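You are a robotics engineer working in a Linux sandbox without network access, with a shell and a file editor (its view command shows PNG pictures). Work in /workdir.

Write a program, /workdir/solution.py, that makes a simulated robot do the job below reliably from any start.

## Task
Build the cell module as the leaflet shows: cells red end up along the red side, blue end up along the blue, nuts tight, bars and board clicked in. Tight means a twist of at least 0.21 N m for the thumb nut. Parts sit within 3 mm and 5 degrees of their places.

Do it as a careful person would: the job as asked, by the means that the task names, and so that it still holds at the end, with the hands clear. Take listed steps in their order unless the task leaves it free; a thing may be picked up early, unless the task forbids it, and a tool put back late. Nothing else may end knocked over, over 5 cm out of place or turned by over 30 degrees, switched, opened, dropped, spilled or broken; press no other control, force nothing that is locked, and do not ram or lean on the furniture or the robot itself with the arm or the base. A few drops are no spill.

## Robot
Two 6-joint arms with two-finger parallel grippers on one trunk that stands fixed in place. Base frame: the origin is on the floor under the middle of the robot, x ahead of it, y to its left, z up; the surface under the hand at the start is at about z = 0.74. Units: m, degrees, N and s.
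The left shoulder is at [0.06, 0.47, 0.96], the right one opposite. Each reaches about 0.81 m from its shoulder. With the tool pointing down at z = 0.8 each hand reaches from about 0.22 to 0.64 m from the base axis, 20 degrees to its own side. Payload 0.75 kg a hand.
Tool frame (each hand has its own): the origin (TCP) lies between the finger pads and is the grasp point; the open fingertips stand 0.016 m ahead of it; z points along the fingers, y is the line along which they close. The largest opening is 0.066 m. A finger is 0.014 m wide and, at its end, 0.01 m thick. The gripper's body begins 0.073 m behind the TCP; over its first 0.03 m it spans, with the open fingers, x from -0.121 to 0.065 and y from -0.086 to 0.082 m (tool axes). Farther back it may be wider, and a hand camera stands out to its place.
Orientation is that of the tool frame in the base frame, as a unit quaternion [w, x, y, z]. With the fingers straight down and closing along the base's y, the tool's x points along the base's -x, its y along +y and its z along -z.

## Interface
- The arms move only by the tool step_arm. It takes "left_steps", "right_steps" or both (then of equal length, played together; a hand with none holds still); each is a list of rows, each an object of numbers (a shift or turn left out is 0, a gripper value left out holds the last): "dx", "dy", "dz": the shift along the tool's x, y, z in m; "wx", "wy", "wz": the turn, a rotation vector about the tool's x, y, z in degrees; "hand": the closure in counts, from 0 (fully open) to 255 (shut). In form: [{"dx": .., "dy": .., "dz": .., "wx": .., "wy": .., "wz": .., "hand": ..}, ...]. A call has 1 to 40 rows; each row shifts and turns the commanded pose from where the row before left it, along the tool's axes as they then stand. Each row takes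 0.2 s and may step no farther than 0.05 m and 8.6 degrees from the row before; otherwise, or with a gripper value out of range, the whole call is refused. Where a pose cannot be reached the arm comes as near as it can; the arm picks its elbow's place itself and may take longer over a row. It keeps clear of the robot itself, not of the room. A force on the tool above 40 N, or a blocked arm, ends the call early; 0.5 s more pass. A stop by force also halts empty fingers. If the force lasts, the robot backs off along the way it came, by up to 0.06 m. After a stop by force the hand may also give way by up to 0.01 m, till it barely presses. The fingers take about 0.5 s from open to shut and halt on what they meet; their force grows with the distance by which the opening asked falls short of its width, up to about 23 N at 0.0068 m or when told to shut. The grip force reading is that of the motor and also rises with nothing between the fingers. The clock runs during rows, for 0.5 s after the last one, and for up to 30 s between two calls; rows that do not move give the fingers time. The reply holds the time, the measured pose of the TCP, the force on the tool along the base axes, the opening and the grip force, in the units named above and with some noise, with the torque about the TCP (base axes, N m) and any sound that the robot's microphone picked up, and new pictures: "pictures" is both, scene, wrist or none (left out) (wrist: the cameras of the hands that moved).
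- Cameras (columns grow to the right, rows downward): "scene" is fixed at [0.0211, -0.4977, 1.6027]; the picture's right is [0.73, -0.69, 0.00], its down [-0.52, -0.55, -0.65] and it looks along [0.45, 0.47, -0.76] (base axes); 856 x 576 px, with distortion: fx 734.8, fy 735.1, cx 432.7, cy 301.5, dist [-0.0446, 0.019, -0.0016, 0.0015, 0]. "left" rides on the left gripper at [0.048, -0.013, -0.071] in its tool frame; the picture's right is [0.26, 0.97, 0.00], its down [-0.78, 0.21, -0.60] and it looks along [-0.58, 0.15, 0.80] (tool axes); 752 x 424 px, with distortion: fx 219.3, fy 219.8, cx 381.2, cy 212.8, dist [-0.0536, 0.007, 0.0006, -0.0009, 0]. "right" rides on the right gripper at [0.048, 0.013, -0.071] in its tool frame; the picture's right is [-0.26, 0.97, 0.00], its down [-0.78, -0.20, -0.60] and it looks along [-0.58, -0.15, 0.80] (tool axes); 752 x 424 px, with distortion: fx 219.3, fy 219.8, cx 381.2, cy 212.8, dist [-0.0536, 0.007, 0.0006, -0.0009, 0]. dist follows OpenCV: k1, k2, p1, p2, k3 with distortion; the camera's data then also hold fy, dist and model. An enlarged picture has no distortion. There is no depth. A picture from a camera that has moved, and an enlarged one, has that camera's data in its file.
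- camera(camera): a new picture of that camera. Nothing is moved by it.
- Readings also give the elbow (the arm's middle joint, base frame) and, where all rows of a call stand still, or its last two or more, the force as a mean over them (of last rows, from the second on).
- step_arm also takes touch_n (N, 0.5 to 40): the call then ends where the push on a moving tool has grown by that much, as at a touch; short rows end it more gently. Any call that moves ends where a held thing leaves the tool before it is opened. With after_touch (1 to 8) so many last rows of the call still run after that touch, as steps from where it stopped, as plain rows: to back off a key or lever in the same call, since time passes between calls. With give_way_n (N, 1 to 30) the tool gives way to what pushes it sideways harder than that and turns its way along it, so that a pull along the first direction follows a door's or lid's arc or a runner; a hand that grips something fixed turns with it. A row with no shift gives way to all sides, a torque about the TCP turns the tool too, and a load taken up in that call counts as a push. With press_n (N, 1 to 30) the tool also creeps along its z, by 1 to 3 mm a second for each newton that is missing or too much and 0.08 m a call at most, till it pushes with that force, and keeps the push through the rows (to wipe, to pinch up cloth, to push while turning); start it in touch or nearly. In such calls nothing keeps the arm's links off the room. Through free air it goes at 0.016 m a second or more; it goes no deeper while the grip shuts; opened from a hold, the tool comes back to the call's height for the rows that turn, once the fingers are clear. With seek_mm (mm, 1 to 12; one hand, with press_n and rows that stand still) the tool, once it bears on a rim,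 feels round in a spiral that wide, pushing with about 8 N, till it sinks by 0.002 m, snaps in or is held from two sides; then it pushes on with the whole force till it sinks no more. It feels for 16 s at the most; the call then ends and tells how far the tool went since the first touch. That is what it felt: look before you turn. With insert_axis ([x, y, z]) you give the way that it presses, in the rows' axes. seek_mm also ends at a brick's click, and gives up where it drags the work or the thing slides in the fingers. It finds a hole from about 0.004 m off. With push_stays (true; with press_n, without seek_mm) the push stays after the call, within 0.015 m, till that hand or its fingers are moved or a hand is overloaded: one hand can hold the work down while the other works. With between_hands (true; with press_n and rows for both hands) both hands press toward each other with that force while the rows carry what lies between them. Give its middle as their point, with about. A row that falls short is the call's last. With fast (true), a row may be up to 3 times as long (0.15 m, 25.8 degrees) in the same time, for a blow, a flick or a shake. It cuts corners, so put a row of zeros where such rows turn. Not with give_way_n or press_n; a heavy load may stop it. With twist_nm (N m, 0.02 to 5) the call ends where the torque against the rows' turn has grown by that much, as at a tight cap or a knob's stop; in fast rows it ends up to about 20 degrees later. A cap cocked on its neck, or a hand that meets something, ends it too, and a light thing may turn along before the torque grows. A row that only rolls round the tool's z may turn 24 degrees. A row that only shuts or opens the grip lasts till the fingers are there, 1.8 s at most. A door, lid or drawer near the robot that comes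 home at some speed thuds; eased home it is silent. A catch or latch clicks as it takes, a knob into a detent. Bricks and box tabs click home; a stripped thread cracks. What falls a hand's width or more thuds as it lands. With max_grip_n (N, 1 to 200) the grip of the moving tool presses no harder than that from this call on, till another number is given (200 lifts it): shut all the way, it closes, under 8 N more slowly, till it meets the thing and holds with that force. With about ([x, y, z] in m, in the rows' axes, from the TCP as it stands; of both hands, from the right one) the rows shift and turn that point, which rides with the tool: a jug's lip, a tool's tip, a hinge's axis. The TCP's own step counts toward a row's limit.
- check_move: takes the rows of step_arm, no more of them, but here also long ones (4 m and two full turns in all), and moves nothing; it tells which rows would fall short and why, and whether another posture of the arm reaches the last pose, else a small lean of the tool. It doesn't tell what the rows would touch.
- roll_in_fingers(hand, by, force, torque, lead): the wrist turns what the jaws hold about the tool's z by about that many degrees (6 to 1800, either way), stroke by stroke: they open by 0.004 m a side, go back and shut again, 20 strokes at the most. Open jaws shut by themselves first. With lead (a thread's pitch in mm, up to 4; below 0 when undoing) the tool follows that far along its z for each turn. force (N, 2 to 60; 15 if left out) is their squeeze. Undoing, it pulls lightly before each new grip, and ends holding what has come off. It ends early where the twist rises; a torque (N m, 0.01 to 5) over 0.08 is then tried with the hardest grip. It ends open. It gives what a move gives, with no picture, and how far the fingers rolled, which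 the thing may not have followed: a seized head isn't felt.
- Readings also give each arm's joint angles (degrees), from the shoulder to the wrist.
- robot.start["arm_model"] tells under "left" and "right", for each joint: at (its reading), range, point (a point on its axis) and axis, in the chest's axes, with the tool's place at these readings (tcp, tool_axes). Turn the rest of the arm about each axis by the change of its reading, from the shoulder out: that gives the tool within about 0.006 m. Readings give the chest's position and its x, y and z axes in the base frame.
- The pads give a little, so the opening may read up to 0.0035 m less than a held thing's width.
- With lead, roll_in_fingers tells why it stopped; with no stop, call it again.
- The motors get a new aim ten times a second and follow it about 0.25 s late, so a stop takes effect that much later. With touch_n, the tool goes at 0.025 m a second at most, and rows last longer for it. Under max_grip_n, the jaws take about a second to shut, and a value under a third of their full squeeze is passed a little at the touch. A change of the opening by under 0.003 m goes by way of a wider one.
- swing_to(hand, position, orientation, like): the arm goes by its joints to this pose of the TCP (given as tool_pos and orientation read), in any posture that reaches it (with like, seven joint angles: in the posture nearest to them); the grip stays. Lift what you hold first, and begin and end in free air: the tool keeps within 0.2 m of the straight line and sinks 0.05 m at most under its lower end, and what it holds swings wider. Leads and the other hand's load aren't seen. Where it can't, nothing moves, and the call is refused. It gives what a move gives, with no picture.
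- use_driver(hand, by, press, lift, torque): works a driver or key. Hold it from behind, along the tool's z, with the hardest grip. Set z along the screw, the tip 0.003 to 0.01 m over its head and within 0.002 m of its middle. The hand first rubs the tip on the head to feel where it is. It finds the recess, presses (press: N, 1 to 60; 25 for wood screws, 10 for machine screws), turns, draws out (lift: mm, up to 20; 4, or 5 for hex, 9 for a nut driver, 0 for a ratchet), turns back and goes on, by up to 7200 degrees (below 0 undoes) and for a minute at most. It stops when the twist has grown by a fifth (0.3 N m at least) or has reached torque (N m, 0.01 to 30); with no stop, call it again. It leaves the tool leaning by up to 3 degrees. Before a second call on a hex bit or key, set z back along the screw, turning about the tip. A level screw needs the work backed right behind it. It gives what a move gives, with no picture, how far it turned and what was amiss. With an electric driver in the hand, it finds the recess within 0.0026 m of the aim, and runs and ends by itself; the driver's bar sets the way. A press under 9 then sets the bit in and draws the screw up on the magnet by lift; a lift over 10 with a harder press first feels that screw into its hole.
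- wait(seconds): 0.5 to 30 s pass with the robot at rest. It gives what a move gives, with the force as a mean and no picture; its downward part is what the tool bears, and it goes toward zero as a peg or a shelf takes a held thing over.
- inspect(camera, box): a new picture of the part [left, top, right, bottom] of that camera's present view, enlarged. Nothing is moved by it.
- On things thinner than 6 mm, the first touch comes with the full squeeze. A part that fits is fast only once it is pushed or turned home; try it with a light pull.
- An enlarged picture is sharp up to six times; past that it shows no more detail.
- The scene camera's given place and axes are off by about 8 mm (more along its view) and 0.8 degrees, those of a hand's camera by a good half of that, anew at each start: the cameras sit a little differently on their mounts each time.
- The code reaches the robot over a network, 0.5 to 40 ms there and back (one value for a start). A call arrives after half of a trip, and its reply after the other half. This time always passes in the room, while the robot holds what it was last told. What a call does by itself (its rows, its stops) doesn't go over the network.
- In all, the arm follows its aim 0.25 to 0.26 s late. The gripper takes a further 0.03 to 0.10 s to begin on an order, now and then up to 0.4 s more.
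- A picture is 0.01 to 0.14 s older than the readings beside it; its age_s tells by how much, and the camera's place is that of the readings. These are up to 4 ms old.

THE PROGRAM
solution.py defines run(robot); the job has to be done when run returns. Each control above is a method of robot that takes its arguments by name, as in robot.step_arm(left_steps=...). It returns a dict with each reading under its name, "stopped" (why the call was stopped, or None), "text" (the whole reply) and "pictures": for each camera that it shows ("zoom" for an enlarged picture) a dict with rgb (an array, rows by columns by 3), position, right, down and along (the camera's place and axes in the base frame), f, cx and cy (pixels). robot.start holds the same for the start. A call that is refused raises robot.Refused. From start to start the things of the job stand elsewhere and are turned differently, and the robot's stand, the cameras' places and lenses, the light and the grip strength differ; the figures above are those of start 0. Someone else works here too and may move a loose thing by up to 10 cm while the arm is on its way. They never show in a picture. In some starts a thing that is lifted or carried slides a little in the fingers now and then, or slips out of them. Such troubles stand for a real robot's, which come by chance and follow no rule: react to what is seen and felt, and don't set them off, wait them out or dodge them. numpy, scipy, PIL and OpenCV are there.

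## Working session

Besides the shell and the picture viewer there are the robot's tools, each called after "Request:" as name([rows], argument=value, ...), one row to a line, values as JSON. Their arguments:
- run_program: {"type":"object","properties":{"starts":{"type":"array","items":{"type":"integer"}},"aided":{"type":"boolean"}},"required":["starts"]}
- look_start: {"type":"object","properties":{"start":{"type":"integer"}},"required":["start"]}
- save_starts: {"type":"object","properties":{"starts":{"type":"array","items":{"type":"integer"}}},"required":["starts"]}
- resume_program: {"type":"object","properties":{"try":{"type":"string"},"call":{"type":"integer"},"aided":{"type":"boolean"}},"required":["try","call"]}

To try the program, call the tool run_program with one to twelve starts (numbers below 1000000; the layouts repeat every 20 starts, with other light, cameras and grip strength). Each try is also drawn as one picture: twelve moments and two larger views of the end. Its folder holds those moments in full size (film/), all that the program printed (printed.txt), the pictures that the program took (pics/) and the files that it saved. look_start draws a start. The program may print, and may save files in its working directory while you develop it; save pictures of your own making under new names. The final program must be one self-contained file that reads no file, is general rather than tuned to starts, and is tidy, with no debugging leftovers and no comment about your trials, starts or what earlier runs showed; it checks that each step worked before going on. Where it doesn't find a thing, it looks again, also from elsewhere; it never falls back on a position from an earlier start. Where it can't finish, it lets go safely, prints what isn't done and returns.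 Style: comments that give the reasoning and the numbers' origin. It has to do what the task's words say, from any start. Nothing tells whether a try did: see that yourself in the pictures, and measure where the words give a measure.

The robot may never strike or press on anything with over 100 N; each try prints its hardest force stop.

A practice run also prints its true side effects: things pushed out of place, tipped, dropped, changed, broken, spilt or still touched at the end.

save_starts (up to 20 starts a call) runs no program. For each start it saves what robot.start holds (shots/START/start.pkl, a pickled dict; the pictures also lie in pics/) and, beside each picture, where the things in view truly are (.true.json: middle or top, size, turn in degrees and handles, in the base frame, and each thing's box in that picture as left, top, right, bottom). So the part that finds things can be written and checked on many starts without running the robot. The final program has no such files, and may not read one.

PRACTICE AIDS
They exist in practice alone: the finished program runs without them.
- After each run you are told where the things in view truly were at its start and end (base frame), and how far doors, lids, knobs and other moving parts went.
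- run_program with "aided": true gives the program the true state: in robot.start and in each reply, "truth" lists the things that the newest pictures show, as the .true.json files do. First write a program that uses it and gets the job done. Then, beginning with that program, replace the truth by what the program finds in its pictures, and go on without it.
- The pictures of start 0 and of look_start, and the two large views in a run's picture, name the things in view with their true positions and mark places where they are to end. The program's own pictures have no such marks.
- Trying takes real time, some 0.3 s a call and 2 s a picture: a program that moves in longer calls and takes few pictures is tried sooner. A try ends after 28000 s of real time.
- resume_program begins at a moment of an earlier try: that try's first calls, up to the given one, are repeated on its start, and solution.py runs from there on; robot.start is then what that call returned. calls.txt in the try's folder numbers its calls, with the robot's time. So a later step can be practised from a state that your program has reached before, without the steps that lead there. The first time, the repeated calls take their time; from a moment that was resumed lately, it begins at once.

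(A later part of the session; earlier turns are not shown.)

```bash
cd /workdir; cat src/p5_map.py src/p6_eye.py
```

```text
# ---------------------------------------------------------------- the map

class Body:
    """Anything that the map places: a pose in its parent's frame, with slots for that pose's error."""

    def __init__(self, parent, local):
        self.parent, self.local, self.slots = parent, local, None

    @property
    def pose(self):
        return self.local if self.parent is None else self.parent.pose @ self.local

    def correct(self, error):
        self.local = nudged(self.local, error)

    def leverage(self):
        """The nudge of this body for an error in each slot of the map."""
        rows, axes = np.zeros((6, Map.SLOTS)), EYE
        if self.parent is not None:
            above = self.parent.pose
            rows, axes = carry(self.pose[:3, 3] - above[:3, 3]) @ self.parent.leverage(), above[:3, :3]
        rows[:, self.slots] = both(axes)
        return rows


class Chain(Body):
    """An arm. Its tool is not where the motors say: each joint is off by a fixed angle and by one
    that grows with the load on it, and the shoulder stands a little shifted and tilted."""

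    # The task gives 2 to 6 degrees for the sum of them at the tool.
    DOUBT = spread(*[1.3 * DEG] * 3, *[2.5 * DEG] * 3, *[6 * MM] * 3, *[0.7 * DEG] * 2, 0.02, 0.02, 0.1, 0.1)

    def __init__(self, shoulder):
        super().__init__(None, np.eye(4))
        self.shoulder, self.errors, self.q = shoulder, np.zeros(15), np.zeros(6)

    def foot(self):
        return pose(turn([*self.errors[9:11], 0]), self.shoulder + self.errors[6:9])

    @staticmethod
    def load(q):
        """The lever of the hand's weight about the four joints that can bear it."""
        links = frames(q)
        return jacobian(links, apply(links[5], (-0.015, 0, 0)))[2, 1:5]

    def offsets(self, q):
        return self.errors[:6] + np.r_[0, self.errors[11:] * self.load(q), 0]

    def tool_at(self, q):
        return self.foot() @ frames(q + self.offsets(q))[-1]

    def angles_for(self, tool):
        q = angles(inv(self.foot()) @ tool)
        return None if np.isnan(q).any() else q - self.offsets(q - self.errors[:6])

    def place(self, q):
        self.q, self.local = q, self.tool_at(q)

    def correct(self, error):
        self.errors = self.errors + error
        self.place(self.q)

    def leverage(self):
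        foot, point = self.foot(), self.local[:3, 3]
        joints = jacobian([foot @ m for m in frames(self.q + self.offsets(self.q))], point)
        rows = np.zeros((6, Map.SLOTS))
        rows[:, self.slots] = np.c_[joints, carry(point - foot[:3, 3])[:, :5], joints[:, 1:5] * self.load(self.q)]
        return rows


class Part(Body, Solid):
    def __init__(self, kind, where):
        super().__init__(None, where)
        self.kind, self.shape = kind, SHAPES[kind]

    @property
    def base(self):
        """A seated top hides the holder, and stands in for it."""
        return self.parent if self.kind == "top" and isinstance(self.parent, Part) else self

    def snapshot(self):
        return Solid(self.shape, self.pose)


def flat_doubt(sideways, turned):
    """The doubt of a part that rests on something level."""
    return spread(sideways, sideways, 0.2 * MM, 0.1 * DEG, 0.1 * DEG, turned)


UNSEEN, GONE, DOUBTFUL, THERE = range(4)


class Map:
    """One Kalman filter over both arms' errors, the cameras' mounts and the poses of all parts,
    so that every picture both calibrates the arm and places the parts that it shows."""

    SLOTS = 240
    AREA = np.array([[0.2, -0.64], [0.84, 0.64]])

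    def __init__(self):
        self.doubt = np.zeros((self.SLOTS, self.SLOTS))
        self.bodies, self.suspects, self.templates, self.verdicts = [], [], {}, {}

    def add(self, body, doubt):
        taken = [slot for b in self.bodies for slot in b.slots]
        body.slots = np.setdiff1d(np.arange(self.SLOTS), taken)[:len(doubt)]
        self.bodies.append(body)
        self.loosen(body, doubt, keep=0)
        return body

    def remove(self, body):
        self.bodies.remove(body)

    def loosen(self, body, doubt, keep=1.0):
        self.doubt[body.slots] *= keep
        self.doubt[:, body.slots] *= keep
        self.doubt[np.ix_(body.slots, body.slots)] += doubt

    def attach(self, part, parent, local, doubt):
        part.parent, part.local = parent, local
        self.loosen(part, doubt, keep=0)

    def parts(self, kind=None):
        found = [b for b in self.bodies if isinstance(b, Part) and kind in (None, b.kind) and b not in self.suspects]
        return sorted(found, key=lambda part: list(SHAPES).index(part.kind))

    def solids(self, but=()):
        return [part.snapshot() for part in self.parts() if part not in but]

    def between(self, body, camera):
        """Leverage on the pose of a body as a camera sees it."""
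        return body.leverage() - carry(body.pose[:3, 3] - camera.pose[:3, 3]) @ camera.leverage()

    def surprise(self, rows, information, evidence):
        """The square of how many spreads the map would have to move for this evidence."""
        doubt = rows @ self.doubt @ rows.T
        pull = np.linalg.solve(np.eye(len(rows)) + information @ doubt, evidence)
        return pull @ doubt @ pull

    def absorb(self, rows, information, evidence):
        cross = self.doubt @ rows.T
        gain = cross @ inv(np.eye(len(rows)) + information @ rows @ cross)
        error = gain @ evidence
        self.doubt -= gain @ information @ cross.T
        self.doubt = (self.doubt + self.doubt.T) / 2
        for body in self.bodies:
            body.correct(error[body.slots])

    def locate(self, view, part, new=False, strict=False):
        """Fit one part to the picture and learn from it, if enough of its edges and colours agree.
        Says whether it is THERE, GONE, DOUBTFUL or, with too little of it in view, UNSEEN."""
        solid, rows = part.snapshot(), self.between(part, view.camera)
        others = view.backdrop or self.solids(but=[part])
        if view.scale(solid.middle) > 1.4 / MM:
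            solid.shape = CLOSE_UPS.get(part.kind, part.shape)
        marks = apply(solid.pose, solid.shape.points[solid.shape.tints != HIDDEN][::3])
        screens = [p for p in self.parts() if p is not part and p.kind not in ("rack", "stand")]
        clear = first_hits(screens, view.eye, unit(marks - view.eye))[0] > norm(marks - view.eye, axis=1)
        shown = (view.sees(marks) & clear).mean()
        if shown < (0.15 if not new else 0.6 if solid.shape.radius > 0.08 else 0.75):
            return UNSEEN
        doubt = rows @ self.doubt @ rows.T + spread(*[0.5 * MM] * 3, *[0.3 * DEG] * 3)
        outline, information, evidence = self.best_fit(view, part, solid.shape, doubt, others)
        if len(outline.points) < FEWEST_EDGES:
            return UNSEEN
        solid = outline.solid
        if new and any(p.distance(solid.middle[None])[0] < 4 * MM for p in screens):
            return UNSEEN
        agreement, merit = outline.agreement(), Swatches(solid, others, view.eye, 30).merit(view)
        self.report(view, part, outline, agreement, shown, merit)
        strict = strict or new or self.uncertainty(view, part) > 0.012
        if agreement + max(merit - 0.75, 0) < (0.75 if strict else 0.6) or merit < (0.55 if strict else 0.35):
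            return UNSEEN if shown < 0.5 else GONE if agreement < 0.35 and merit < 0.4 else DOUBTFUL
        # The shapes are right to about 0.15 mm, which limits how well their size tells their distance.
        ray = solid.middle - view.eye
        blur = spread(*[0.1 * MM] * 3, *[0.15 * MM / solid.shape.radius] * 3)
        blur[:3, :3] += np.outer(ray, ray) * (0.2 * MM / solid.shape.radius) ** 2
        softer = inv(np.eye(6) + information @ blur)
        information, evidence = softer @ information, softer @ evidence
        # A first guess at a part's place, or a place that it has left, says nothing about the arm;
        # nor does the leaflet, whose print and lean are known only roughly.
        if part.kind == "leaflet":
            self.loosen(part, flat_doubt(0.01, 3 * DEG), keep=0)
            rows = part.leverage()
        elif part.base.parent is None and (new or self.surprise(rows, information, evidence) > 25):
            self.loosen(part.base, flat_doubt(0.02, 10 * DEG))
        self.absorb(rows, information, evidence)
        view.pose = view.camera.pose
        return THERE

    @staticmethod
    def best_fit(view, part, shape, doubt, others):
        """A long part's long edges fit anywhere along it, and a row of like features fits one place along;
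        so where the first fit leaves doubt, shifts along the part are tried as well."""
        best = outline, _, _ = fit(view, Solid(shape, part.pose), doubt, others)
        if part.kind not in LONG or part.base.parent is not None or outline.agreement() < 0.3:
            return best
        slips = [s * PITCHES[part.kind] for s in SIDES if part.kind in PITCHES and outline.agreement() < 0.95]
        if outline.crosswise.sum() > 5 and outline.agreement(outline.crosswise) < 0.4:
            slips += [s * slip * MM for slip in range(5, 31, 5) for s in SIDES]
        needed = outline.agreement() + (0.05 if part.kind in PITCHES else 0.12)
        for along in map(shift, slips):
            rival, information, evidence = fit(view, Solid(shape, part.pose @ along), doubt + flat_doubt(2 * MM, 0),
                                               others, guess=outline.solid.pose @ along)
            if (len(rival.points) > 0.7 * len(outline.points) and rival.agreement() > needed
                    and rival.crosswise.sum() > 5 and rival.agreement(rival.crosswise) > 0.6):
                best = rival, information, evidence + information @ gap(part.pose @ along, part.pose)
                needed = rival.agreement()
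                Map.report_slide(part, along, outline, rival)  # dev
        return best

    def seek(self, view, part, slide):
        """Look for a member of the module up to about twice slide from where the map has it, and
        take the rest of the module along. Returns whether it was found."""
        base, basis = part.base, root(flat_doubt(slide, 5 * slide))
        home, x = base.local, align(view, part.snapshot(), basis, self.solids(but=[part]))
        base.local = nudged(part.pose, basis @ x) @ inv(part.pose) @ home
        self.loosen(base, flat_doubt(9 * MM, 3 * DEG))
        found = self.locate(view, part) == THERE
        if not found:
            base.local = home
        return found

    def bare(self, view, solid):
        """Whether the picture shows nothing but table where a solid would stand, and 10 mm round it."""
        steps = np.arange(-0.1, 0.1, 3 * MM)
        points = np.stack(np.meshgrid(solid.middle[0] + steps, solid.middle[1] + steps, TABLE), -1).reshape(-1, 3)
        points = points[solid.distance(points) < 0.01]
        hidden = first_hits(self.solids(), view.eye, unit(points - view.eye))[0] < np.inf
        points = points[view.sees(points) & ~hidden]
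        share = (view.rate(points, WOOD, 2) > 0.25).mean() if len(points) else 1
        self.report_bare(share, len(points))
        return share > 0.75

    def report_bare(self, *args):
        pass

    def report(self, *args):
        pass

    def uncertainty(self, view, part):
        rows = self.between(part, view.camera)[:2]
        return np.sqrt(np.trace(rows @ self.doubt @ rows.T))

    def template(self, kind, way, towards):
        """Swatches of a resting part, for the nearest of a few directions from which it may be seen."""
        key = (kind, way, *towards)
        if key not in self.templates:
            solid = Solid(SHAPES[kind], RESTS[kind][way][0])
            eye = solid.middle + 0.4 * rz(towards[0] * 30 * DEG) @ ry(towards[1] * 15 * DEG) @ UP
            # A cell may stand in the rack, and the board in its stand, which hide their feet.
            housed = way == 0 and kind in ("cell", "board")
            cover = [Solid(COLLAR, shift())] if housed else []
            self.templates[key] = Swatches(solid, cover, eye, 36 if kind == "rack" else 16, ground=not housed)
        return self.templates[key]

    def guesses(self, view, kind, way):
        """Poses at which the picture has the colours of this kind of part, the best first."""
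        rest, colour, key = RESTS[kind][way]
        key = apply(rest, np.array(key) * MM)
        upright = kind in ROUND and abs(rest[2, 2]) > 0.9
        step = (8 if kind == "rack" else 2 if upright else 4) * MM
        spots = np.stack(np.meshgrid(*(np.arange(a, b, step) for a, b in self.AREA.T), TABLE + key[2]), -1)
        spots = spots[view.sees(spots)]
        blur = min(step, 3 * MM) * 0.8 * view.f / (view.eye[2] - TABLE)
        spots = spots[view.rate(spots, colour, blur) > 0.45]
        depth, behind = first_hits(self.solids(), view.eye, unit(spots - view.eye))
        spots = spots[(depth > norm(spots - view.eye, axis=1) + 4 * MM) & (behind != colour) & (behind != HIDDEN)]
        to = unit(view.eye - spots)
        bins = np.rint(np.c_[np.arctan2(to[:, 1], to[:, 0]) / (30 * DEG), np.arccos(to[:, 2]) / (15 * DEG)])
        found = []
        for azimuth, slant in np.unique(bins, axis=0):
            here = spots[(bins == (azimuth, slant)).all(1)]
            for yaw in np.arange(0, 360, 360 if upright else 6):
                swatches, axes = self.template(kind, way, (round(azimuth - yaw / 30) % 12, slant)), rz(yaw * DEG)
                if colour not in swatches.colours:
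                    continue
                points = here[:, None] + (swatches.points - key) @ axes.T
                scores = swatches.score(view.rate(points, swatches.colours, blur))
                found += [(scores[i], pose(axes, here[i] - axes @ key) @ rest)
                          for i in np.argsort(-scores)[:400 if upright else 4] if scores[i] > 0.45]
        kept = []
        for score, where in sorted(found, key=lambda guess: -guess[0]):
            middle = apply(where, SHAPES[kind].middle)
            if all(norm(middle - other) > 0.018 for other in kept):
                kept.append(middle)
                yield score, where

    def discover(self, view, kind, fallen, unsettled):
        """Add the parts of this kind that the picture shows and the map lacks."""
        for way in range(len(RESTS[kind]) if fallen else min(len(RESTS[kind]), 1)):
            failures = 0
            for score, where in self.guesses(view, kind, way) if self.lacks(kind) else ():
                where = self.raised(kind, where, view)
                middle = apply(where, SHAPES[kind].middle)[None]
                if any(p.distance(middle)[0] < (0.04 if p in unsettled and p.kind == kind else 4 * MM)
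                       for p in self.parts() if p.kind not in ("rack", "stand")):
                    continue
                part = self.add(Part(kind, where), flat_doubt(5 * MM, 4 * DEG))
                part.score = score
                self.tie(part, view)
                new = [part]
                if kind == "board" and way == 0 and self.lacks("stand"):
                    new.append(self.add(Part("stand", shift(z=-6 * MM)), flat_doubt(MM, DEG)))
                    new[1].parent = part
                if self.locate(view, part, new=True) == THERE:
                    for other in new[1:]:
                        self.rebase(other, None)
                else:
                    failures += 1
                    for body in new:
                        self.remove(body)
                if failures > 4 or not self.lacks(kind):
                    break

    def lacks(self, kind):
        return COUNTS[kind] - len(self.parts(kind))

    def rebase(self, part, parent):
        """Let a part ride with another parent, staying where it is and as well known as it is."""
        rows, where = part.leverage(), part.pose
        if parent is not None:
            rows = both(parent.pose[:3, :3].T) @ self.between(part, parent)
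            where = inv(parent.pose) @ where
        part.parent, part.local = parent, where
        self.derive(part, rows, 0)

    def derive(self, part, rows, own):
        cross = rows @ self.doubt
        self.doubt[part.slots], self.doubt[:, part.slots] = cross, cross.T
        self.doubt[np.ix_(part.slots, part.slots)] = own + cross @ rows.T

    def tie(self, part, view):
        """A new part was placed through the camera, so it shares the camera's errors on the table."""
        ray = part.pose[:3, 3] - view.eye
        onto = np.zeros((6, 6))
        onto[:3, :3], onto[5, 5] = EYE - np.outer(ray, UP) / ray[2], 1
        self.derive(part, onto @ carry(ray) @ view.camera.leverage(), self.doubt[np.ix_(part.slots, part.slots)])

    def raised(self, kind, where, view):
        """A cell that stands in the rack stands on its floor."""
        for rack in self.parts("rack") if kind == "cell" else ():
            if rack.distance(where[None, :3, 3])[0] < 2 * MM:
                ray = apply(where, (0, 0, CELL_LENGTH)) - view.eye
                return shift(*ray * RACK_FLOOR / ray[2]) @ where
        return where

    def study(self, view, fallen=False):
        """Check the known parts against a picture, large and unlike ones first, drop the loose ones
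        that are gone, and add new ones. Returns the parts that it confirmed."""
        self.verdicts = verdicts = {}
        tried = {}
        for part in 2 * self.parts():
            unsure = self.uncertainty(view, part)
            # While the camera is unsure by a good part of the cells' spacing, one could pass for another.
            vague = unsure > 0.012 and part.kind in ("cell", "stand")
            if not (vague or verdicts.get(part) == THERE or unsure > 0.6 * tried.get(part, np.inf)):
                verdicts[part], tried[part] = self.locate(view, part), unsure
        known = self.parts()
        unsettled = [part for part in known if self.uncertainty(view, part) > 0.008]
        # A part that doesn't fit stands aside, so that it can be found anew if it was shifted or misread.
        self.suspects = [part for part in known if verdicts.get(part) in (GONE, DOUBTFUL) and part.parent is None
                         and not any(other.parent is part for other in known)
                         and (part.kind not in ROUND or part not in unsettled)][:8]
        for kind in RESTS:
            self.discover(view, kind, fallen, unsettled)
        new = [part for part in self.parts() if part not in known]
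        while self.suspects:
            part = self.suspects.pop()
            replaced = any(p.kind == part.kind and norm(p.middle - part.middle) < 0.02 for p in new)
            if replaced or self.lacks(part.kind) < 0 or verdicts[part] == GONE and part not in unsettled:
                self.remove(part)
        return new + [part for part in known if verdicts.get(part) == THERE]


# ---------------------------------------------------------------- an arm as the map knows it

def pose_in(reply, side):
    return pose(Rotation.from_quat(np.roll(reply[side + "_orientation"], -1)).as_matrix(), reply[side + "_tool_pos"])


def camera_in(picture):
    axes = np.array([picture[k] for k in ("right", "down", "along")]).T
    return pose(Rotation.from_matrix(axes).as_matrix(), picture["position"])


class Limb:
    """Where an arm's tool and camera truly are, and what its camera shows."""

    # What the arm's model leaves unexplained; it changes as the posture does.
    SLACK = spread(*[0.6 * MM] * 3, *[0.15 * DEG] * 3)

    def __init__(self, start, world, side):
        self.world, self.side, self.other, self.offering = world, side, None, False
        self.shoulder = np.add(start["chest position"], start["arm_model"][side]["point"][1])
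        self.outward = np.sign(self.shoulder[1])
        self.chain = world.add(Chain(self.shoulder), Chain.DOUBT)
        self.tool = world.add(Body(self.chain, np.eye(4)), self.SLACK)
        self.mount = inv(pose_in(start, side)) @ camera_in(start["pictures"][side])
        self.camera = world.add(Body(self.tool, self.mount), spread(*[4 * MM] * 3, *[0.4 * DEG] * 3))
        self.opening, self.wood = start[side + "_grip_width"], np.array([190, 172, 145], np.float32)
        self.follow(pose_in(start, side))

    def follow(self, reading):
        """Take over a tool pose as the motors read it."""
        q = angles(shift(*-self.shoulder) @ reading)
        keep = 0.95 * np.exp(-norm(q - self.chain.q) / 0.8)
        self.chain.place(q)
        self.tool.local = nudged(np.eye(4), keep * gap(self.tool.local, np.eye(4)))
        self.world.loosen(self.tool, (1 - keep ** 2) * self.SLACK, keep)

    def view_of(self, picture):
        """A picture of this hand's camera, placed by the readings that came with it."""
        self.follow(camera_in(picture) @ inv(self.mount))
        view = View(picture, self.camera)
        self.hide_hands(view)
        self.wood = view.balance(self.wood)
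        return view

    def hide_hands(self, view):
        view.free[:] = 1
        # The fingers are black, and lie so near the lens that their hulls cover much more than they do.
        dark = cv2.morphologyEx(np.uint8((view.rgb < 0.42 * self.wood).all(2)), cv2.MORPH_OPEN, np.ones((5, 5)))
        for hull in finger_hulls(self.opening, 2 * MM):
            view.mask(apply(self.tool.pose, hull), cv2.dilate(dark, np.ones((9, 9))) > 0)
        # A hand that offers a cell lies behind it, and is as dull in colour as the room.
        if self.other.offering:
            view.backdrop = [Solid(BACKDROP, view.pose @ shift(z=view.depth(self.other.tool.pose[:3, 3]) + 0.05))]
        for hull in finger_hulls(self.other.opening, 2 * MM) + [HAND_BODY] * (not self.other.offering):
            corners = apply(self.other.tool.pose, hull)
            if view.depth(corners).min() > 0.01:
                view.mask(corners)

    def find_mount(self, view):
        """Learn how the camera sits on the hand from where it sees the open fingertips."""
        view.free[:] = 1
        rows = self.world.between(self.tool, self.camera)
        doubt = rows @ self.world.doubt @ rows.T
        solid = Solid(None, self.tool.pose)
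        outline, information, evidence = fit(view, solid, doubt, [], FingerOutline)
        self.world.report(view, None, outline, outline.agreement(), 1, 1)
        if outline.agreement() > 0.6:
            softer = inv(np.eye(6) + information @ spread(*[0.4 * MM] * 3, *[2 * DEG] * 3))
            self.world.absorb(rows, softer @ information, softer @ evidence)
            view.pose = self.camera.pose
        self.hide_hands(view)
```

```bash
cd /workdir; cat src/p7_arm.py
```

```text
# ---------------------------------------------------------------- moving an arm

# The TCP's height for long moves: a cell in the fingers then clears the finished module by 0.02 m.
TRAVEL = TABLE + 0.21
# The part of a hand camera's picture that looks between and past the fingers.
BOX = [150, 0, 610, 259]


class Trouble(Exception):
    """A step didn't go as planned; the caller may try again."""


def blend(a, b, t):
    return nudged(a, t * gap(b, a))


def hand_pose(place, azimuth, tilt=0.0, roll=0.0):
    """The tool pointing down at a place, its tip swung out towards the azimuth by the tilt."""
    return pose(rz(azimuth) @ ry(-tilt) @ DOWN @ rz(roll), place)


def lowest(tools):
    """How far down the hand and a cell in its fingers reach, for each tool pose."""
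    return (tools[..., 2, :3] @ np.array(HAND_BODY + [(0, 0, 0.065)]).T).min(-1) + tools[..., 2, 3]


def counts(width):
    return int(np.clip(round(255 * (1 - width / WIDEST)), 0, 255))


class Arm(Limb):
    """Moves the true tool, allowing for the arm's errors and for its joints' friction."""

    # A moving joint trails its command by a bias and a friction band. These first guesses come
    # from stepping each joint to and fro; every move then refines them.
    BIAS = np.array([0, -0.4, -0.1, 0, 0.15, -0.05]) * DEG
    BAND = np.array([0.15, 0.7, 0.55, 0.25, 0.3, 0.28]) * DEG
    # N m per radian, from the torque that the readings show for a joint's lag.
    STIFFNESS = np.array([43, 265, 227, 10, 37, 10.4])
    # Joint ranges from arm_model with a reserve; the elbow is kept off its stretch, where it is vague.
    LOWEST = np.array([-165, -95, 26, -160, 12, -165]) * DEG
    HIGHEST = np.array([165, 68.5, 170, 160, 121, 165]) * DEG

    def __init__(self, robot, world, side):
        super().__init__(robot.start, world, side)
        self.robot, self.reply = robot, robot.start
        self.command, self.astray = pose_in(robot.start, side), True
        self.friction = np.c_[self.BIAS, self.BAND]
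        self.friction_doubt = np.tile(spread(0.3 * DEG, 0.1 * DEG), (6, 1, 1))
        self.heading = np.zeros(6)
        self.held, self.grasp, self.parked, self.snaps = None, None, False, 0

    def strain(self, tools):
        """For true tool poses, a cost that grows as the elbow nears its stretch and the other joints
        their limits; inf beyond them."""
        q = angles(inv(self.chain.foot()) @ tools) - self.chain.errors[:6]
        room = np.minimum(q - self.LOWEST, self.HIGHEST - q) / DEG
        cost = np.square(np.maximum(1 - room / [20, 12, 25, 40, 20, 20], 0)) @ [1, 1, 3, 2, 2, 1]
        return np.where((room > 0).all(-1), cost + 0.1 * q[..., 5] ** 2, np.inf)

    def solve(self, tool):
        q = self.chain.angles_for(tool @ inv(self.tool.local))
        if q is None:
            raise Trouble(f"the {self.side} arm can't reach a pose on its way")
        return q

    def commanded(self):
        q = angles(shift(*-self.shoulder) @ self.command)
        return self.chain.q if np.isnan(q).any() else q

    def listen(self, reply):
        """A catch snaps as it takes and pops as it comes undone; the count tells how many hold."""
        heard = " ".join(re.findall(r"heard:.*", reply["text"]))
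        self.snaps += heard.count("snap") - heard.count("pop")
        return reply

    def hear(self, reply):
        self.reply = self.listen(reply)
        for arm in (self, self.other):
            arm.opening = reply[arm.side + "_grip_width"]
            arm.follow(pose_in(reply, arm.side))
        return reply

    def lose_command(self):
        """After a stop, or a call that steers itself, the command is only known to be near the tool."""
        self.command = pose_in(self.reply, self.side)
        self.astray = "pose is now the measured one" not in self.reply["text"]
        self.heading[:] = 0

    def send(self, commands, hand=None):
        """Play a list of joint commands as rows."""
        rows = []
        for q in commands:
            target = shift(*self.shoulder) @ frames(q)[-1]
            step = gap(target, self.command)
            # A row may go 0.05 m and 8.6 degrees.
            for left in range(int(max(norm(step[:3]) / 0.048, norm(step[3:]) / (8.3 * DEG))) + 1, 0, -1):
                then = blend(self.command, target, 1 / left)
                row = gap(inv(self.command) @ then, np.eye(4)) / [1, 1, 1, DEG, DEG, DEG]
                rows.append(dict(zip(("dx", "dy", "dz", "wx", "wy", "wz"), row.tolist())))
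                self.command = then
        if hand is not None:
            rows[0]["hand"] = counts(hand)
        for k in range(0, len(rows), 40):
            self.hear(self.robot.step_arm(**{self.side + "_steps": rows[k:k + 40]}))
            if self.reply["stopped"]:
                self.lose_command()
                raise Trouble(f"the {self.side} arm was stopped: {self.reply['stopped']}")
            if self.held and self.empty():
                raise Trouble(f"the {self.held.kind} slipped out of the {self.side} hand")

    def trace(self, path, hand=None, free=True):
        """Go through joint readings, leading each joint by its friction in the way that it turns."""
        begin = before = self.chain.q
        lead, commands = self.commanded() - before, []
        for q in path:
            turning = np.abs(q - before) > 0.04 * DEG
            self.heading = np.where(turning, np.sign(q - before), self.heading)
            lead = np.where(turning, self.friction[:, 0] + self.friction[:, 1] * self.heading, lead)
            before = np.where(turning, q, before)
            commands.append(before + lead)
        self.send(commands, hand)
        if free:
            self.learn_friction(np.abs(before - begin) > 0, norm(before - begin))

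    def learn_friction(self, turned, travel):
        trail = self.commanded() - self.chain.q
        self.friction_doubt[:, 0, 0] += (0.05 * DEG) ** 2 + (0.005 * travel) ** 2
        for j in np.flatnonzero(turned):
            row, doubt = np.array([1, self.heading[j]]), self.friction_doubt[j]
            gain = doubt @ row / (row @ doubt @ row + (0.15 * DEG) ** 2)
            self.friction[j] += gain * np.clip(trail[j] - row @ self.friction[j], -DEG, DEG)
            doubt -= np.outer(gain, row @ doubt)

    @staticmethod
    def eased(step, pace):
        """Fractions of a way at pace metres (or 200 times as many degrees) a row, slow at both ends."""
        rows = int(1.25 * max(norm(step[:3]) / pace, norm(step[3:]) / (200 * pace * DEG))) + 1
        speed = np.minimum(np.minimum(np.arange(rows), np.arange(rows)[::-1]) + 1, 3)
        return np.cumsum(speed) / speed.sum()

    def glide(self, target, pace=0.015, hand=None, free=True):
        """A straight move of the true tool."""
        here = self.tool.pose
        self.trace([self.solve(blend(here, target, t)) for t in self.eased(gap(target, here), pace)], hand, free)

    def regain_command(self):
        """swing_to is the one call that sets the command outright; it needs free air."""
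        if self.astray:
            here = self.reply
            self.command = pose_in(here, self.side)
            self.hear(self.robot.swing_to(hand=self.side, position=here[self.side + "_tool_pos"],
                                          orientation=here[self.side + "_orientation"],
                                          like=here[self.side + "_joint angles"]))
            self.astray = False

    def swing(self, target, hand=None):
        """A long move by the joints, which neither dips below its ends nor bulges towards the leaflet."""
        self.regain_command()
        begin, end = self.chain.q, self.solve(target)
        swept = max(np.abs(end - begin).max(), norm(gap(target, self.tool.pose)[3:]))
        floor = min(lowest(self.tool.pose), lowest(target), TABLE + 0.16)
        front = max(self.tool.pose[0, 3], target[0, 3], 0.62)
        path = []
        for t in self.eased(np.r_[0.5 * norm((end - begin)[:3]), 0, 0, swept], 0.035):
            q = begin + t * (end - begin)
            tool = self.chain.tool_at(q)
            kept = self.chain.angles_for(shift(min(front - tool[0, 3], 0), 0, max(floor - lowest(tool), 0)) @ tool)
            path.append(q if kept is None or t > 0.999 else kept)
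        self.trace(path, hand)

    def lifted(self, tool, rise):
        """The pose so much higher, its tip swung outwards as far as reaching it takes."""
        tool = shift(z=rise) @ tool
        sideways = unit(np.cross(tool[:3, 3] - self.shoulder, UP))
        for swung in np.arange(0, 40, 2) * DEG:
            for back in (0, 0.02, 0.04) if swung > 30 * DEG else (0,):
                there = nudged(tool, np.r_[back * np.cross(sideways, UP), swung * sideways])
                if self.strain(there) < np.inf:
                    return there
        return tool

    def rise(self):
        if self.tool.pose[2, 3] < TRAVEL - 0.02:
            if self.astray:
                self.glide(self.lifted(self.tool.pose, 0.035), pace=0.008, free=False)
                self.regain_command()
            self.descend(self.tool.pose, TRAVEL - self.tool.pose[2, 3], 0, pace=0.02)

    def descend(self, base, to, start, pace=0.012, hand=None):
        """Go straight down or up over a pose, between two heights above it."""
        shares = self.eased(np.r_[to - start, np.zeros(5)], pace)
        offset = gap(self.tool.pose, self.lifted(base, start))
        self.trace([self.solve(nudged(self.lifted(base, start + t * (to - start)), offset * max(1 - 2 * t, 0)))
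                    for t in shares], hand)

    def travel(self, base, to, hand=None):
        """Over everything on the table to a height above a pose."""
        self.other.park()
        self.rise()
        top = max(TRAVEL - base[2, 3], to)
        self.parked = False
        self.swing(self.lifted(base, top), hand)
        if top > to:
            self.descend(base, to, top, pace=0.02)

    def park(self):
        if not self.parked:
            self.rise()
            self.swing(hand_pose((0.27, 0.42 * self.outward, TABLE + 0.28), -0.2 * self.outward))
            self.parked = True

    def grip(self, width):
        self.hear(self.robot.step_arm(**{self.side + "_steps": [{"hand": counts(width)}]}))
        if self.reply["stopped"]:
            self.lose_command()

    def grips(self, width):
        """The pads give, so the opening reads about 1 mm less than what lies between them."""
        return abs(self.opening - width + MM) < 3 * MM

    def empty(self):
        return self.opening < 2 * MM

    def step_note(self, goal):
        pass

    def height_over(self, base):
        return self.tool.pose[2, 3] - base[2, 3]

    def push(self, base, force):
        """Press the fingertips straight down, over a pose. The joints are springs, so each is
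        commanded on by its share of the torque; a lower pose alone would also shove sideways."""
        links = [self.chain.foot() @ m for m in frames(self.chain.q + self.chain.offsets(self.chain.q))]
        give = -force * jacobian(links, apply(self.tool.pose, PINCH))[2] / self.STIFFNESS
        self.heading = np.where(np.abs(give) > 0.1 * DEG, np.sign(give), self.heading)
        lead = self.friction[:, 0] + self.friction[:, 1] * self.heading
        end = self.solve(shift(z=self.height_over(base)) @ base) + lead + give
        self.send(np.linspace(self.commanded(), end, 2 + int(force / 2.5))[1:])

    def relax(self):
        """Take the tension out of the joints, so that the hand stays put when the fingers open."""
        self.heading[:] = 0
        self.send([self.chain.q + self.friction[:, 0]])

    def sink(self, base, force, rim=0.0):
        """Lower the tool towards a pose in short steps, till something snaps in, or it bears on something
        and a push takes it no farther; nothing is expected above the rim. The force reading is mostly
        friction, so the touch is told by the tool's falling behind. Returns its height over the pose."""
        goal, snaps = self.height_over(base), self.snaps
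        for _ in range(30):
            goal -= 3 * MM
            self.trace([self.solve(shift(z=goal) @ base)], free=goal > rim + 3 * MM)
            height = self.height_over(base)
            self.step_note(goal)
            if height - goal > 3 * MM:
                for share in np.linspace(0, force, 2 + force // 7)[1:]:
                    if self.snaps <= snaps and self.height_over(base) > height - 2.5 * MM:
                        self.push(base, share)
                goal = self.height_over(base)
                if goal > height - 2.5 * MM:
                    break
            if self.snaps > snaps or height < -8 * MM:
                break
        return self.height_over(base)

    def roll(self, angle, pace, twist=None):
        """Turn the wrist alone, at pace a row, till the torque against it has grown by twist.
        Returns whether it was stopped."""
        count = int(abs(angle) / pace) + 1
        rows = [{"wz": angle / count / DEG}] * count
        for k in range(0, count, 40):
            self.hear(self.robot.step_arm(**{self.side + "_steps": rows[k:k + 40]}, **{"twist_nm": twist} if twist else {}))
            if self.reply["stopped"]:
                self.lose_command()
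                return True
            self.command = self.command @ pose(rz(angle / count * len(rows[k:k + 40])))
        return False

    def twist(self):
        """The torque that the wrist's motor puts out, clockwise as the tool looks."""
        return -np.dot(self.reply[self.side + "_ft_torque"], pose_in(self.reply, self.side)[:3, 2])

    def view(self):
        return self.view_of(self.listen(self.robot.inspect(camera=self.side, box=BOX))["pictures"]["zoom"])

    def viewpoint(self, spot, distance, roll):
        """The least tilted tool pose from which the camera has the spot in the middle of what it sees
        past the fingers, or None."""
        back = shift(*-apply(self.mount, distance * unit(np.array([0, -0.42, 1]))))
        for tilt in np.arange(-10, 50, 5) * DEG:
            tool = hand_pose(spot, np.arctan2(*(spot - self.shoulder)[1::-1]), tilt, roll) @ back
            if self.strain(tool) < 1.2:
                return tool
```

```bash
cd /workdir; cat src/p8_plan.py
```

```text
# ---------------------------------------------------------------- choosing how to hold a part

# The pads press hardest midway between the TCP and the fingertips.
PINCH = np.array([FINGER_X / 2, 0, 8 * MM])

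FLIP = pose(rx(np.pi), (0, 0, CELL_LENGTH))
# From this far back the taker sees the whole of a part that it is offered.
STANDOFF = 0.07
# What a stop on the table adds to a route's cost.
DETOUR = 3


def hold(width, reach, closing=0, side=0, cost=0):
    """A way to hold a part, in mm and degrees: its width there, the point down to which the fingertips
    reach, the turn of the line of closing from the part's y, and the turn about the part's x from above
    to the side from which the hand comes."""
    return width * MM, pose(rx(side * DEG) @ rz(closing * DEG), np.multiply(reach, MM)), cost


# Fingers that close along a bar have its back under them when they press it in.
BAR_HOLDS = [hold(12.8, (0, 0, 12.2), a, cost=1.5 * np.cos(a * DEG) ** 2) for a in range(0, 180, 30)]
# The later holds of each kind are for a part that has fallen over, and leave room for the other hand.
HOLDS = {
    "cell": [hold(21, (0, 0, 48)), hold(21, (0, 0, 22), side=180)],
    "strip": [hold(25, (0, 0, 22)), hold(25, (18, 0, 24), cost=6), hold(44, (12, 6, 22), side=90)],
    # Held across its ridge, the top hides the whole module from the camera.
    "top": [hold(13.6, (0, 0, 20), cost=3), hold(50, (0, 0, 16), 90)],
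    "nut": [hold(30.4, (0, 0, 6.5)), hold(30.4, (0, 0, 16), side=180)],
    "red bar": BAR_HOLDS + [hold(10.4, (30, 5, 5.2), side=90)],
    "blue bar": BAR_HOLDS + [hold(10.4, (30, 5, 5.2), side=90)],
    "board": [hold(7.4, (0, 0, 18)), hold(40, (0, 0, 18), 90), hold(40, (0, 3, 8), 90, side=90)],
    # These hold nothing: the fingertips bear on a part from above to press it home.
    "bar's back": [hold(26, (0, 0, 10.3), a, cost=abs(a - 90) / 30) for a in (60, 90, 120)] + [hold(0, (0, 0, 30.6), cost=3)],
    "board's edge": [hold(14, (0, 0, 35.3), 90), hold(0, (0, 0, 35.3), cost=1)],
}


def alike(kind):
    """The turns about its upright axis that leave a part looking the same."""
    return [pose(rz(a * DEG)) for a in range(0, 360, {"top": 360, "cell": 10, "nut": 10}.get(kind, 180))]


@functools.cache
def hand_shape(opening_mm):
    """The gripper in boxes, from the task's figures and the finger wedges in the pictures."""
    rail, camera, mount = (-30, 34, -86, 86, -160, -73), (34, 68, -28, 28, -95, -62), (-125, -30, -36, 36, -160, -85)
    boxes, x = [(BLACK, *box) for box in (rail, camera, mount)], FINGER_X / MM
    for s in SIDES:
        y = s * opening_mm / 2
        boxes += [(BLACK, x - 8.5, x + 7.5, y, y + s * 10, -8, 16)]
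        boxes += [(BLACK, x - 14, x + 14, y, y + s * 18, -28, -8), (BLACK, x - 22, x + 28, y, y + s * 36, -73, -28)]
    return Shape(boxes)


def clearance(solid, obstacles, enough=0.015):
    """The least distance of a solid from the table and the obstacles, up to enough."""
    points = apply(solid.pose, solid.shape.points)
    least = enough
    for other in obstacles:
        near = points[norm(points - other.middle, axis=1) < other.shape.radius + least]
        if len(near) or norm(other.middle - solid.middle) < solid.shape.radius:
            least = min(least, other.distance(near).min(initial=least),
                        solid.distance(apply(other.pose, other.shape.skin)).min())
        if least == 0:
            break
    return least


class Grasp:
    """The tool's pose in a part's frame for one hold, tilted about the line of closing to reach farther."""

    def __init__(self, kind, width, frame, cost, tilt):
        self.kind, self.width, self.tilt = kind, width, tilt
        axes = frame[:3, :3] @ ry(-tilt * DEG) @ DOWN
        # The fingertip's lower corner, 8 mm ahead of the pinch and 7 mm beside it, sets the height.
        self.pinch = apply(frame, (8 * abs(np.cos(tilt * DEG)) + 7 * abs(np.sin(tilt * DEG))) * MM * UP)
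        # A nut is held on the wrist's axis, about which it will be turned.
        self.local = pose(axes, self.pinch - axes @ (PINCH * (kind != "nut", 1, 1)))
        self.cost = min((tilt / (22 if tilt > 0 else 14)) ** 2, 6 + abs(tilt) / 50) + 0.5 * (tilt != 0)
        # At its seat a part goes in best from straight above, and a nut in no other way.
        self.seating = np.inf if tilt and kind == "nut" else cost + (tilt / 20) ** 2

    def skews(self):
        """Costs and turns by which the jaws may meet the part askew; they square it up as they shut."""
        yield 0, np.eye(4)
        leans = {"strip": (0, -10, 10), "board": (0,)}.get(self.kind, ())
        for yaw, lean in itertools.product((0, -7, 7, -14, 14, -21, 21), leans):
            if yaw or lean:
                askew = shift(*self.pinch) @ pose(rz(yaw * DEG) @ rx(lean * DEG)) @ shift(*-self.pinch)
                yield 1 + (yaw / (13 if self.kind == "strip" else 5)) ** 2 + (lean / 5) ** 2, askew

    def opening(self, tool, where, picking):
        """How wide the jaws open to take the part, with more room if askew, or to let it go."""
        askew = 0 if self.kind in ROUND else norm(np.cross(tool[:3, 1], where[:3, :3] @ self.local[:3, 1]))
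        return min(self.width + (13 * MM + 0.05 * askew if picking else 5.5 * MM), WIDEST)


@functools.cache
def grasps(kind):
    tilts = [0, 8, 16, 24, 32, 40, 46, 52, 58, -8, -16, -24, -32] + [74, 90, -90] * (kind in ROUND)
    return [Grasp(kind, width, frame @ pose(rz(half)), cost, tilt) for width, frame, cost in HOLDS[kind]
            for half in (0, np.pi)[:1 + (kind not in ROUND)] for tilt in tilts]


@functools.cache
def approaches(kind, picking):
    """For each grasp of a kind, the tool's poses in the part's frame, with what each costs."""
    ways = [[(cost, same @ skew @ grasp.local) for same in alike(kind) for cost, skew in grasp.skews()
             if picking or not cost] for grasp in grasps(kind)]
    return np.array([[cost for cost, _ in row] for row in ways]), np.array([[m for _, m in row] for row in ways])


class Station:
    """A pose at which a part is taken or left, and how well each arm and grasp can do that there."""

    def __init__(self, kind, where, obstacles, rise=0.03, picking=False, seating=False):
        self.kind, self.where, self.obstacles, self.rise, self.picking = kind, where, obstacles, rise, picking
        self.extra, local = approaches(kind, picking)
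        if seating:
            self.extra = self.extra + [[grasp.seating] for grasp in grasps(kind)]
        self.tools = where @ local
        self.downward = self.tools[..., 2, 2] < -0.5
        self.strains, self.found = {}, {}

    def costs(self, arm):
        """The cost of each grasp and way, as far as the arm's joints go."""
        if arm not in self.strains:
            tools, strains = self.tools[self.downward], np.full(self.downward.shape, np.inf)
            strains[self.downward] = np.maximum(arm.strain(tools), arm.strain(shift(z=self.rise) @ tools))
            self.strains[arm] = self.extra + strains
        return self.strains[arm]

    def bounds(self, arm):
        """The least that each grasp can cost here, or what it does cost where that has been worked out."""
        return np.array([self.found.get((arm, grasp), [bound])[0]
                         for grasp, bound in zip(grasps(self.kind), self.costs(arm).min(1))])

    def best(self, arm, grasp):
        """Cost and tool pose of the best way with this grasp, with the room round the hand counted in."""
        if (arm, grasp) not in self.found:
            g, best = grasps(self.kind).index(grasp), (np.inf, None)
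            for k in np.argsort(self.costs(arm)[g]):
                cost, tool = self.costs(arm)[g, k], self.tools[g, k]
                if cost >= best[0]:
                    break
                hand = Solid(hand_shape(round(grasp.opening(tool, self.where, self.picking) / MM)), tool)
                # The table's height is known better than the parts' places, so its room counts double.
                over = apply(tool, hand.shape.points)[:, 2].min() - TABLE
                room = min(clearance(hand, self.obstacles), 2 * over + 2 * MM)
                cost += 2 * (1 - room / 0.015) ** 2 + 8 * max(1 - room / (3 * MM), 0)
                if room > 0.5 * MM and cost < best[0]:
                    best = (cost, tool)
            self.found[arm, grasp] = best
        return self.found[arm, grasp]


def choices(arms, stations, only):
    """Each arm and grasp (or only one grasp) with the least that it can cost to serve all these stations."""
    return [(grasp.cost + bound, arm, grasp) for arm in arms
            for grasp, bound in zip(grasps(stations[0].kind), sum(station.bounds(arm) for station in stations))
            if only in (None, grasp)]


def least(arms, stations, only=None):
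    return min(choice[0] for choice in choices(arms, stations, only))


def choose(arms, stations, only=None):
    """Cost, arm and grasp of the best way to serve all these stations with one grasp."""
    best = (np.inf, None, None)
    for bound, arm, grasp in sorted(choices(arms, stations, only), key=first):
        if bound >= best[0]:
            break
        cost = grasp.cost + sum(station.best(arm, grasp)[0] for station in stations)
        if cost < best[0]:
            best = (cost, arm, grasp)
    return best


def best_stop(arms, before, spots, target, only):
    """Cost, arm, grasp and spot of the best way for these arms from the stations before to one of the
    spots, and for either arm from there to the target with a new grasp."""
    anyone, best = [arms[0], arms[0].other], (np.inf, None, None, None)
    listed = [(least(arms, [*before, spot], only) + least(anyone, [spot, target]), spot) for spot in spots]
    for bound, spot in sorted(listed, key=first)[:40]:
        if bound + DETOUR < best[0] - 1:
            cost, arm, grasp = choose(arms, [*before, spot], only)
            best = min(best, (cost + choose(anyone, [spot, target])[0] + DETOUR, arm, grasp, spot), key=first)
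    return best


@functools.cache
def passes(giving, taking):
    """The taker's tool poses, in the giver's tool frame, in which both hands fit on one part."""
    giver = [Solid(hand_shape(round(giving.width / MM) + spare), np.eye(4)) for spare in (0, 8)]
    taker = hand_shape(round(taking.width / MM) + 12)
    tools = [inv(giving.local) @ same @ taking.local for same in alike(giving.kind)[::1 + (giving.kind in ROUND)]]
    return [tool for tool in tools if norm(apply(tool, PINCH) - PINCH) > 0.02 or abs(tool[1, 1]) < 0.3
            if all(clearance(Solid(taker, tool @ shift(z=-back)), giver) > 3 * MM for back in (0, 0.03))]


def meeting(giver, grasp):
    """Cost, giver's tool pose and taker's pose relative to it for passing a part above the module:
    each hand comes from its own side, and the taker's camera looks down past the giver's fingers."""
    side, best = giver.outward, (np.inf, None, None)
    ways = np.array([hand_pose((0, 0, 0), -side * azimuth * DEG, tilt * DEG, roll * DEG)
                     for azimuth in range(50, 131, 20) for tilt in range(30, 121, 15) for roll in range(0, 360, 30)])
    gives = np.concatenate([shift(x, y * side, TABLE + z) @ ways
                            for x in (0.32, 0.38, 0.44) for y in (-0.03, 0.03, 0.09) for z in (0.28, 0.34)])
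    giving = np.where(lowest(gives) > TABLE + 0.15, giver.strain(gives), np.inf)
    gives, giving = gives[giving < 2], giving[giving < 2]
    for way in passes(giver.grasp, grasp):
        takes = gives @ way
        costs = giving + np.maximum(giver.other.strain(takes), giver.other.strain(takes @ shift(z=-STANDOFF)))
        costs += way[1, 0] ** 2 + 1 - takes[:, 2, 0]
        costs[(lowest(takes) < TABLE + 0.15) | (side * takes[:, 1, 2] < 0.3)] = np.inf
        best = min(best, (costs.min(), gives[costs.argmin()], way), key=first)
    return best
```

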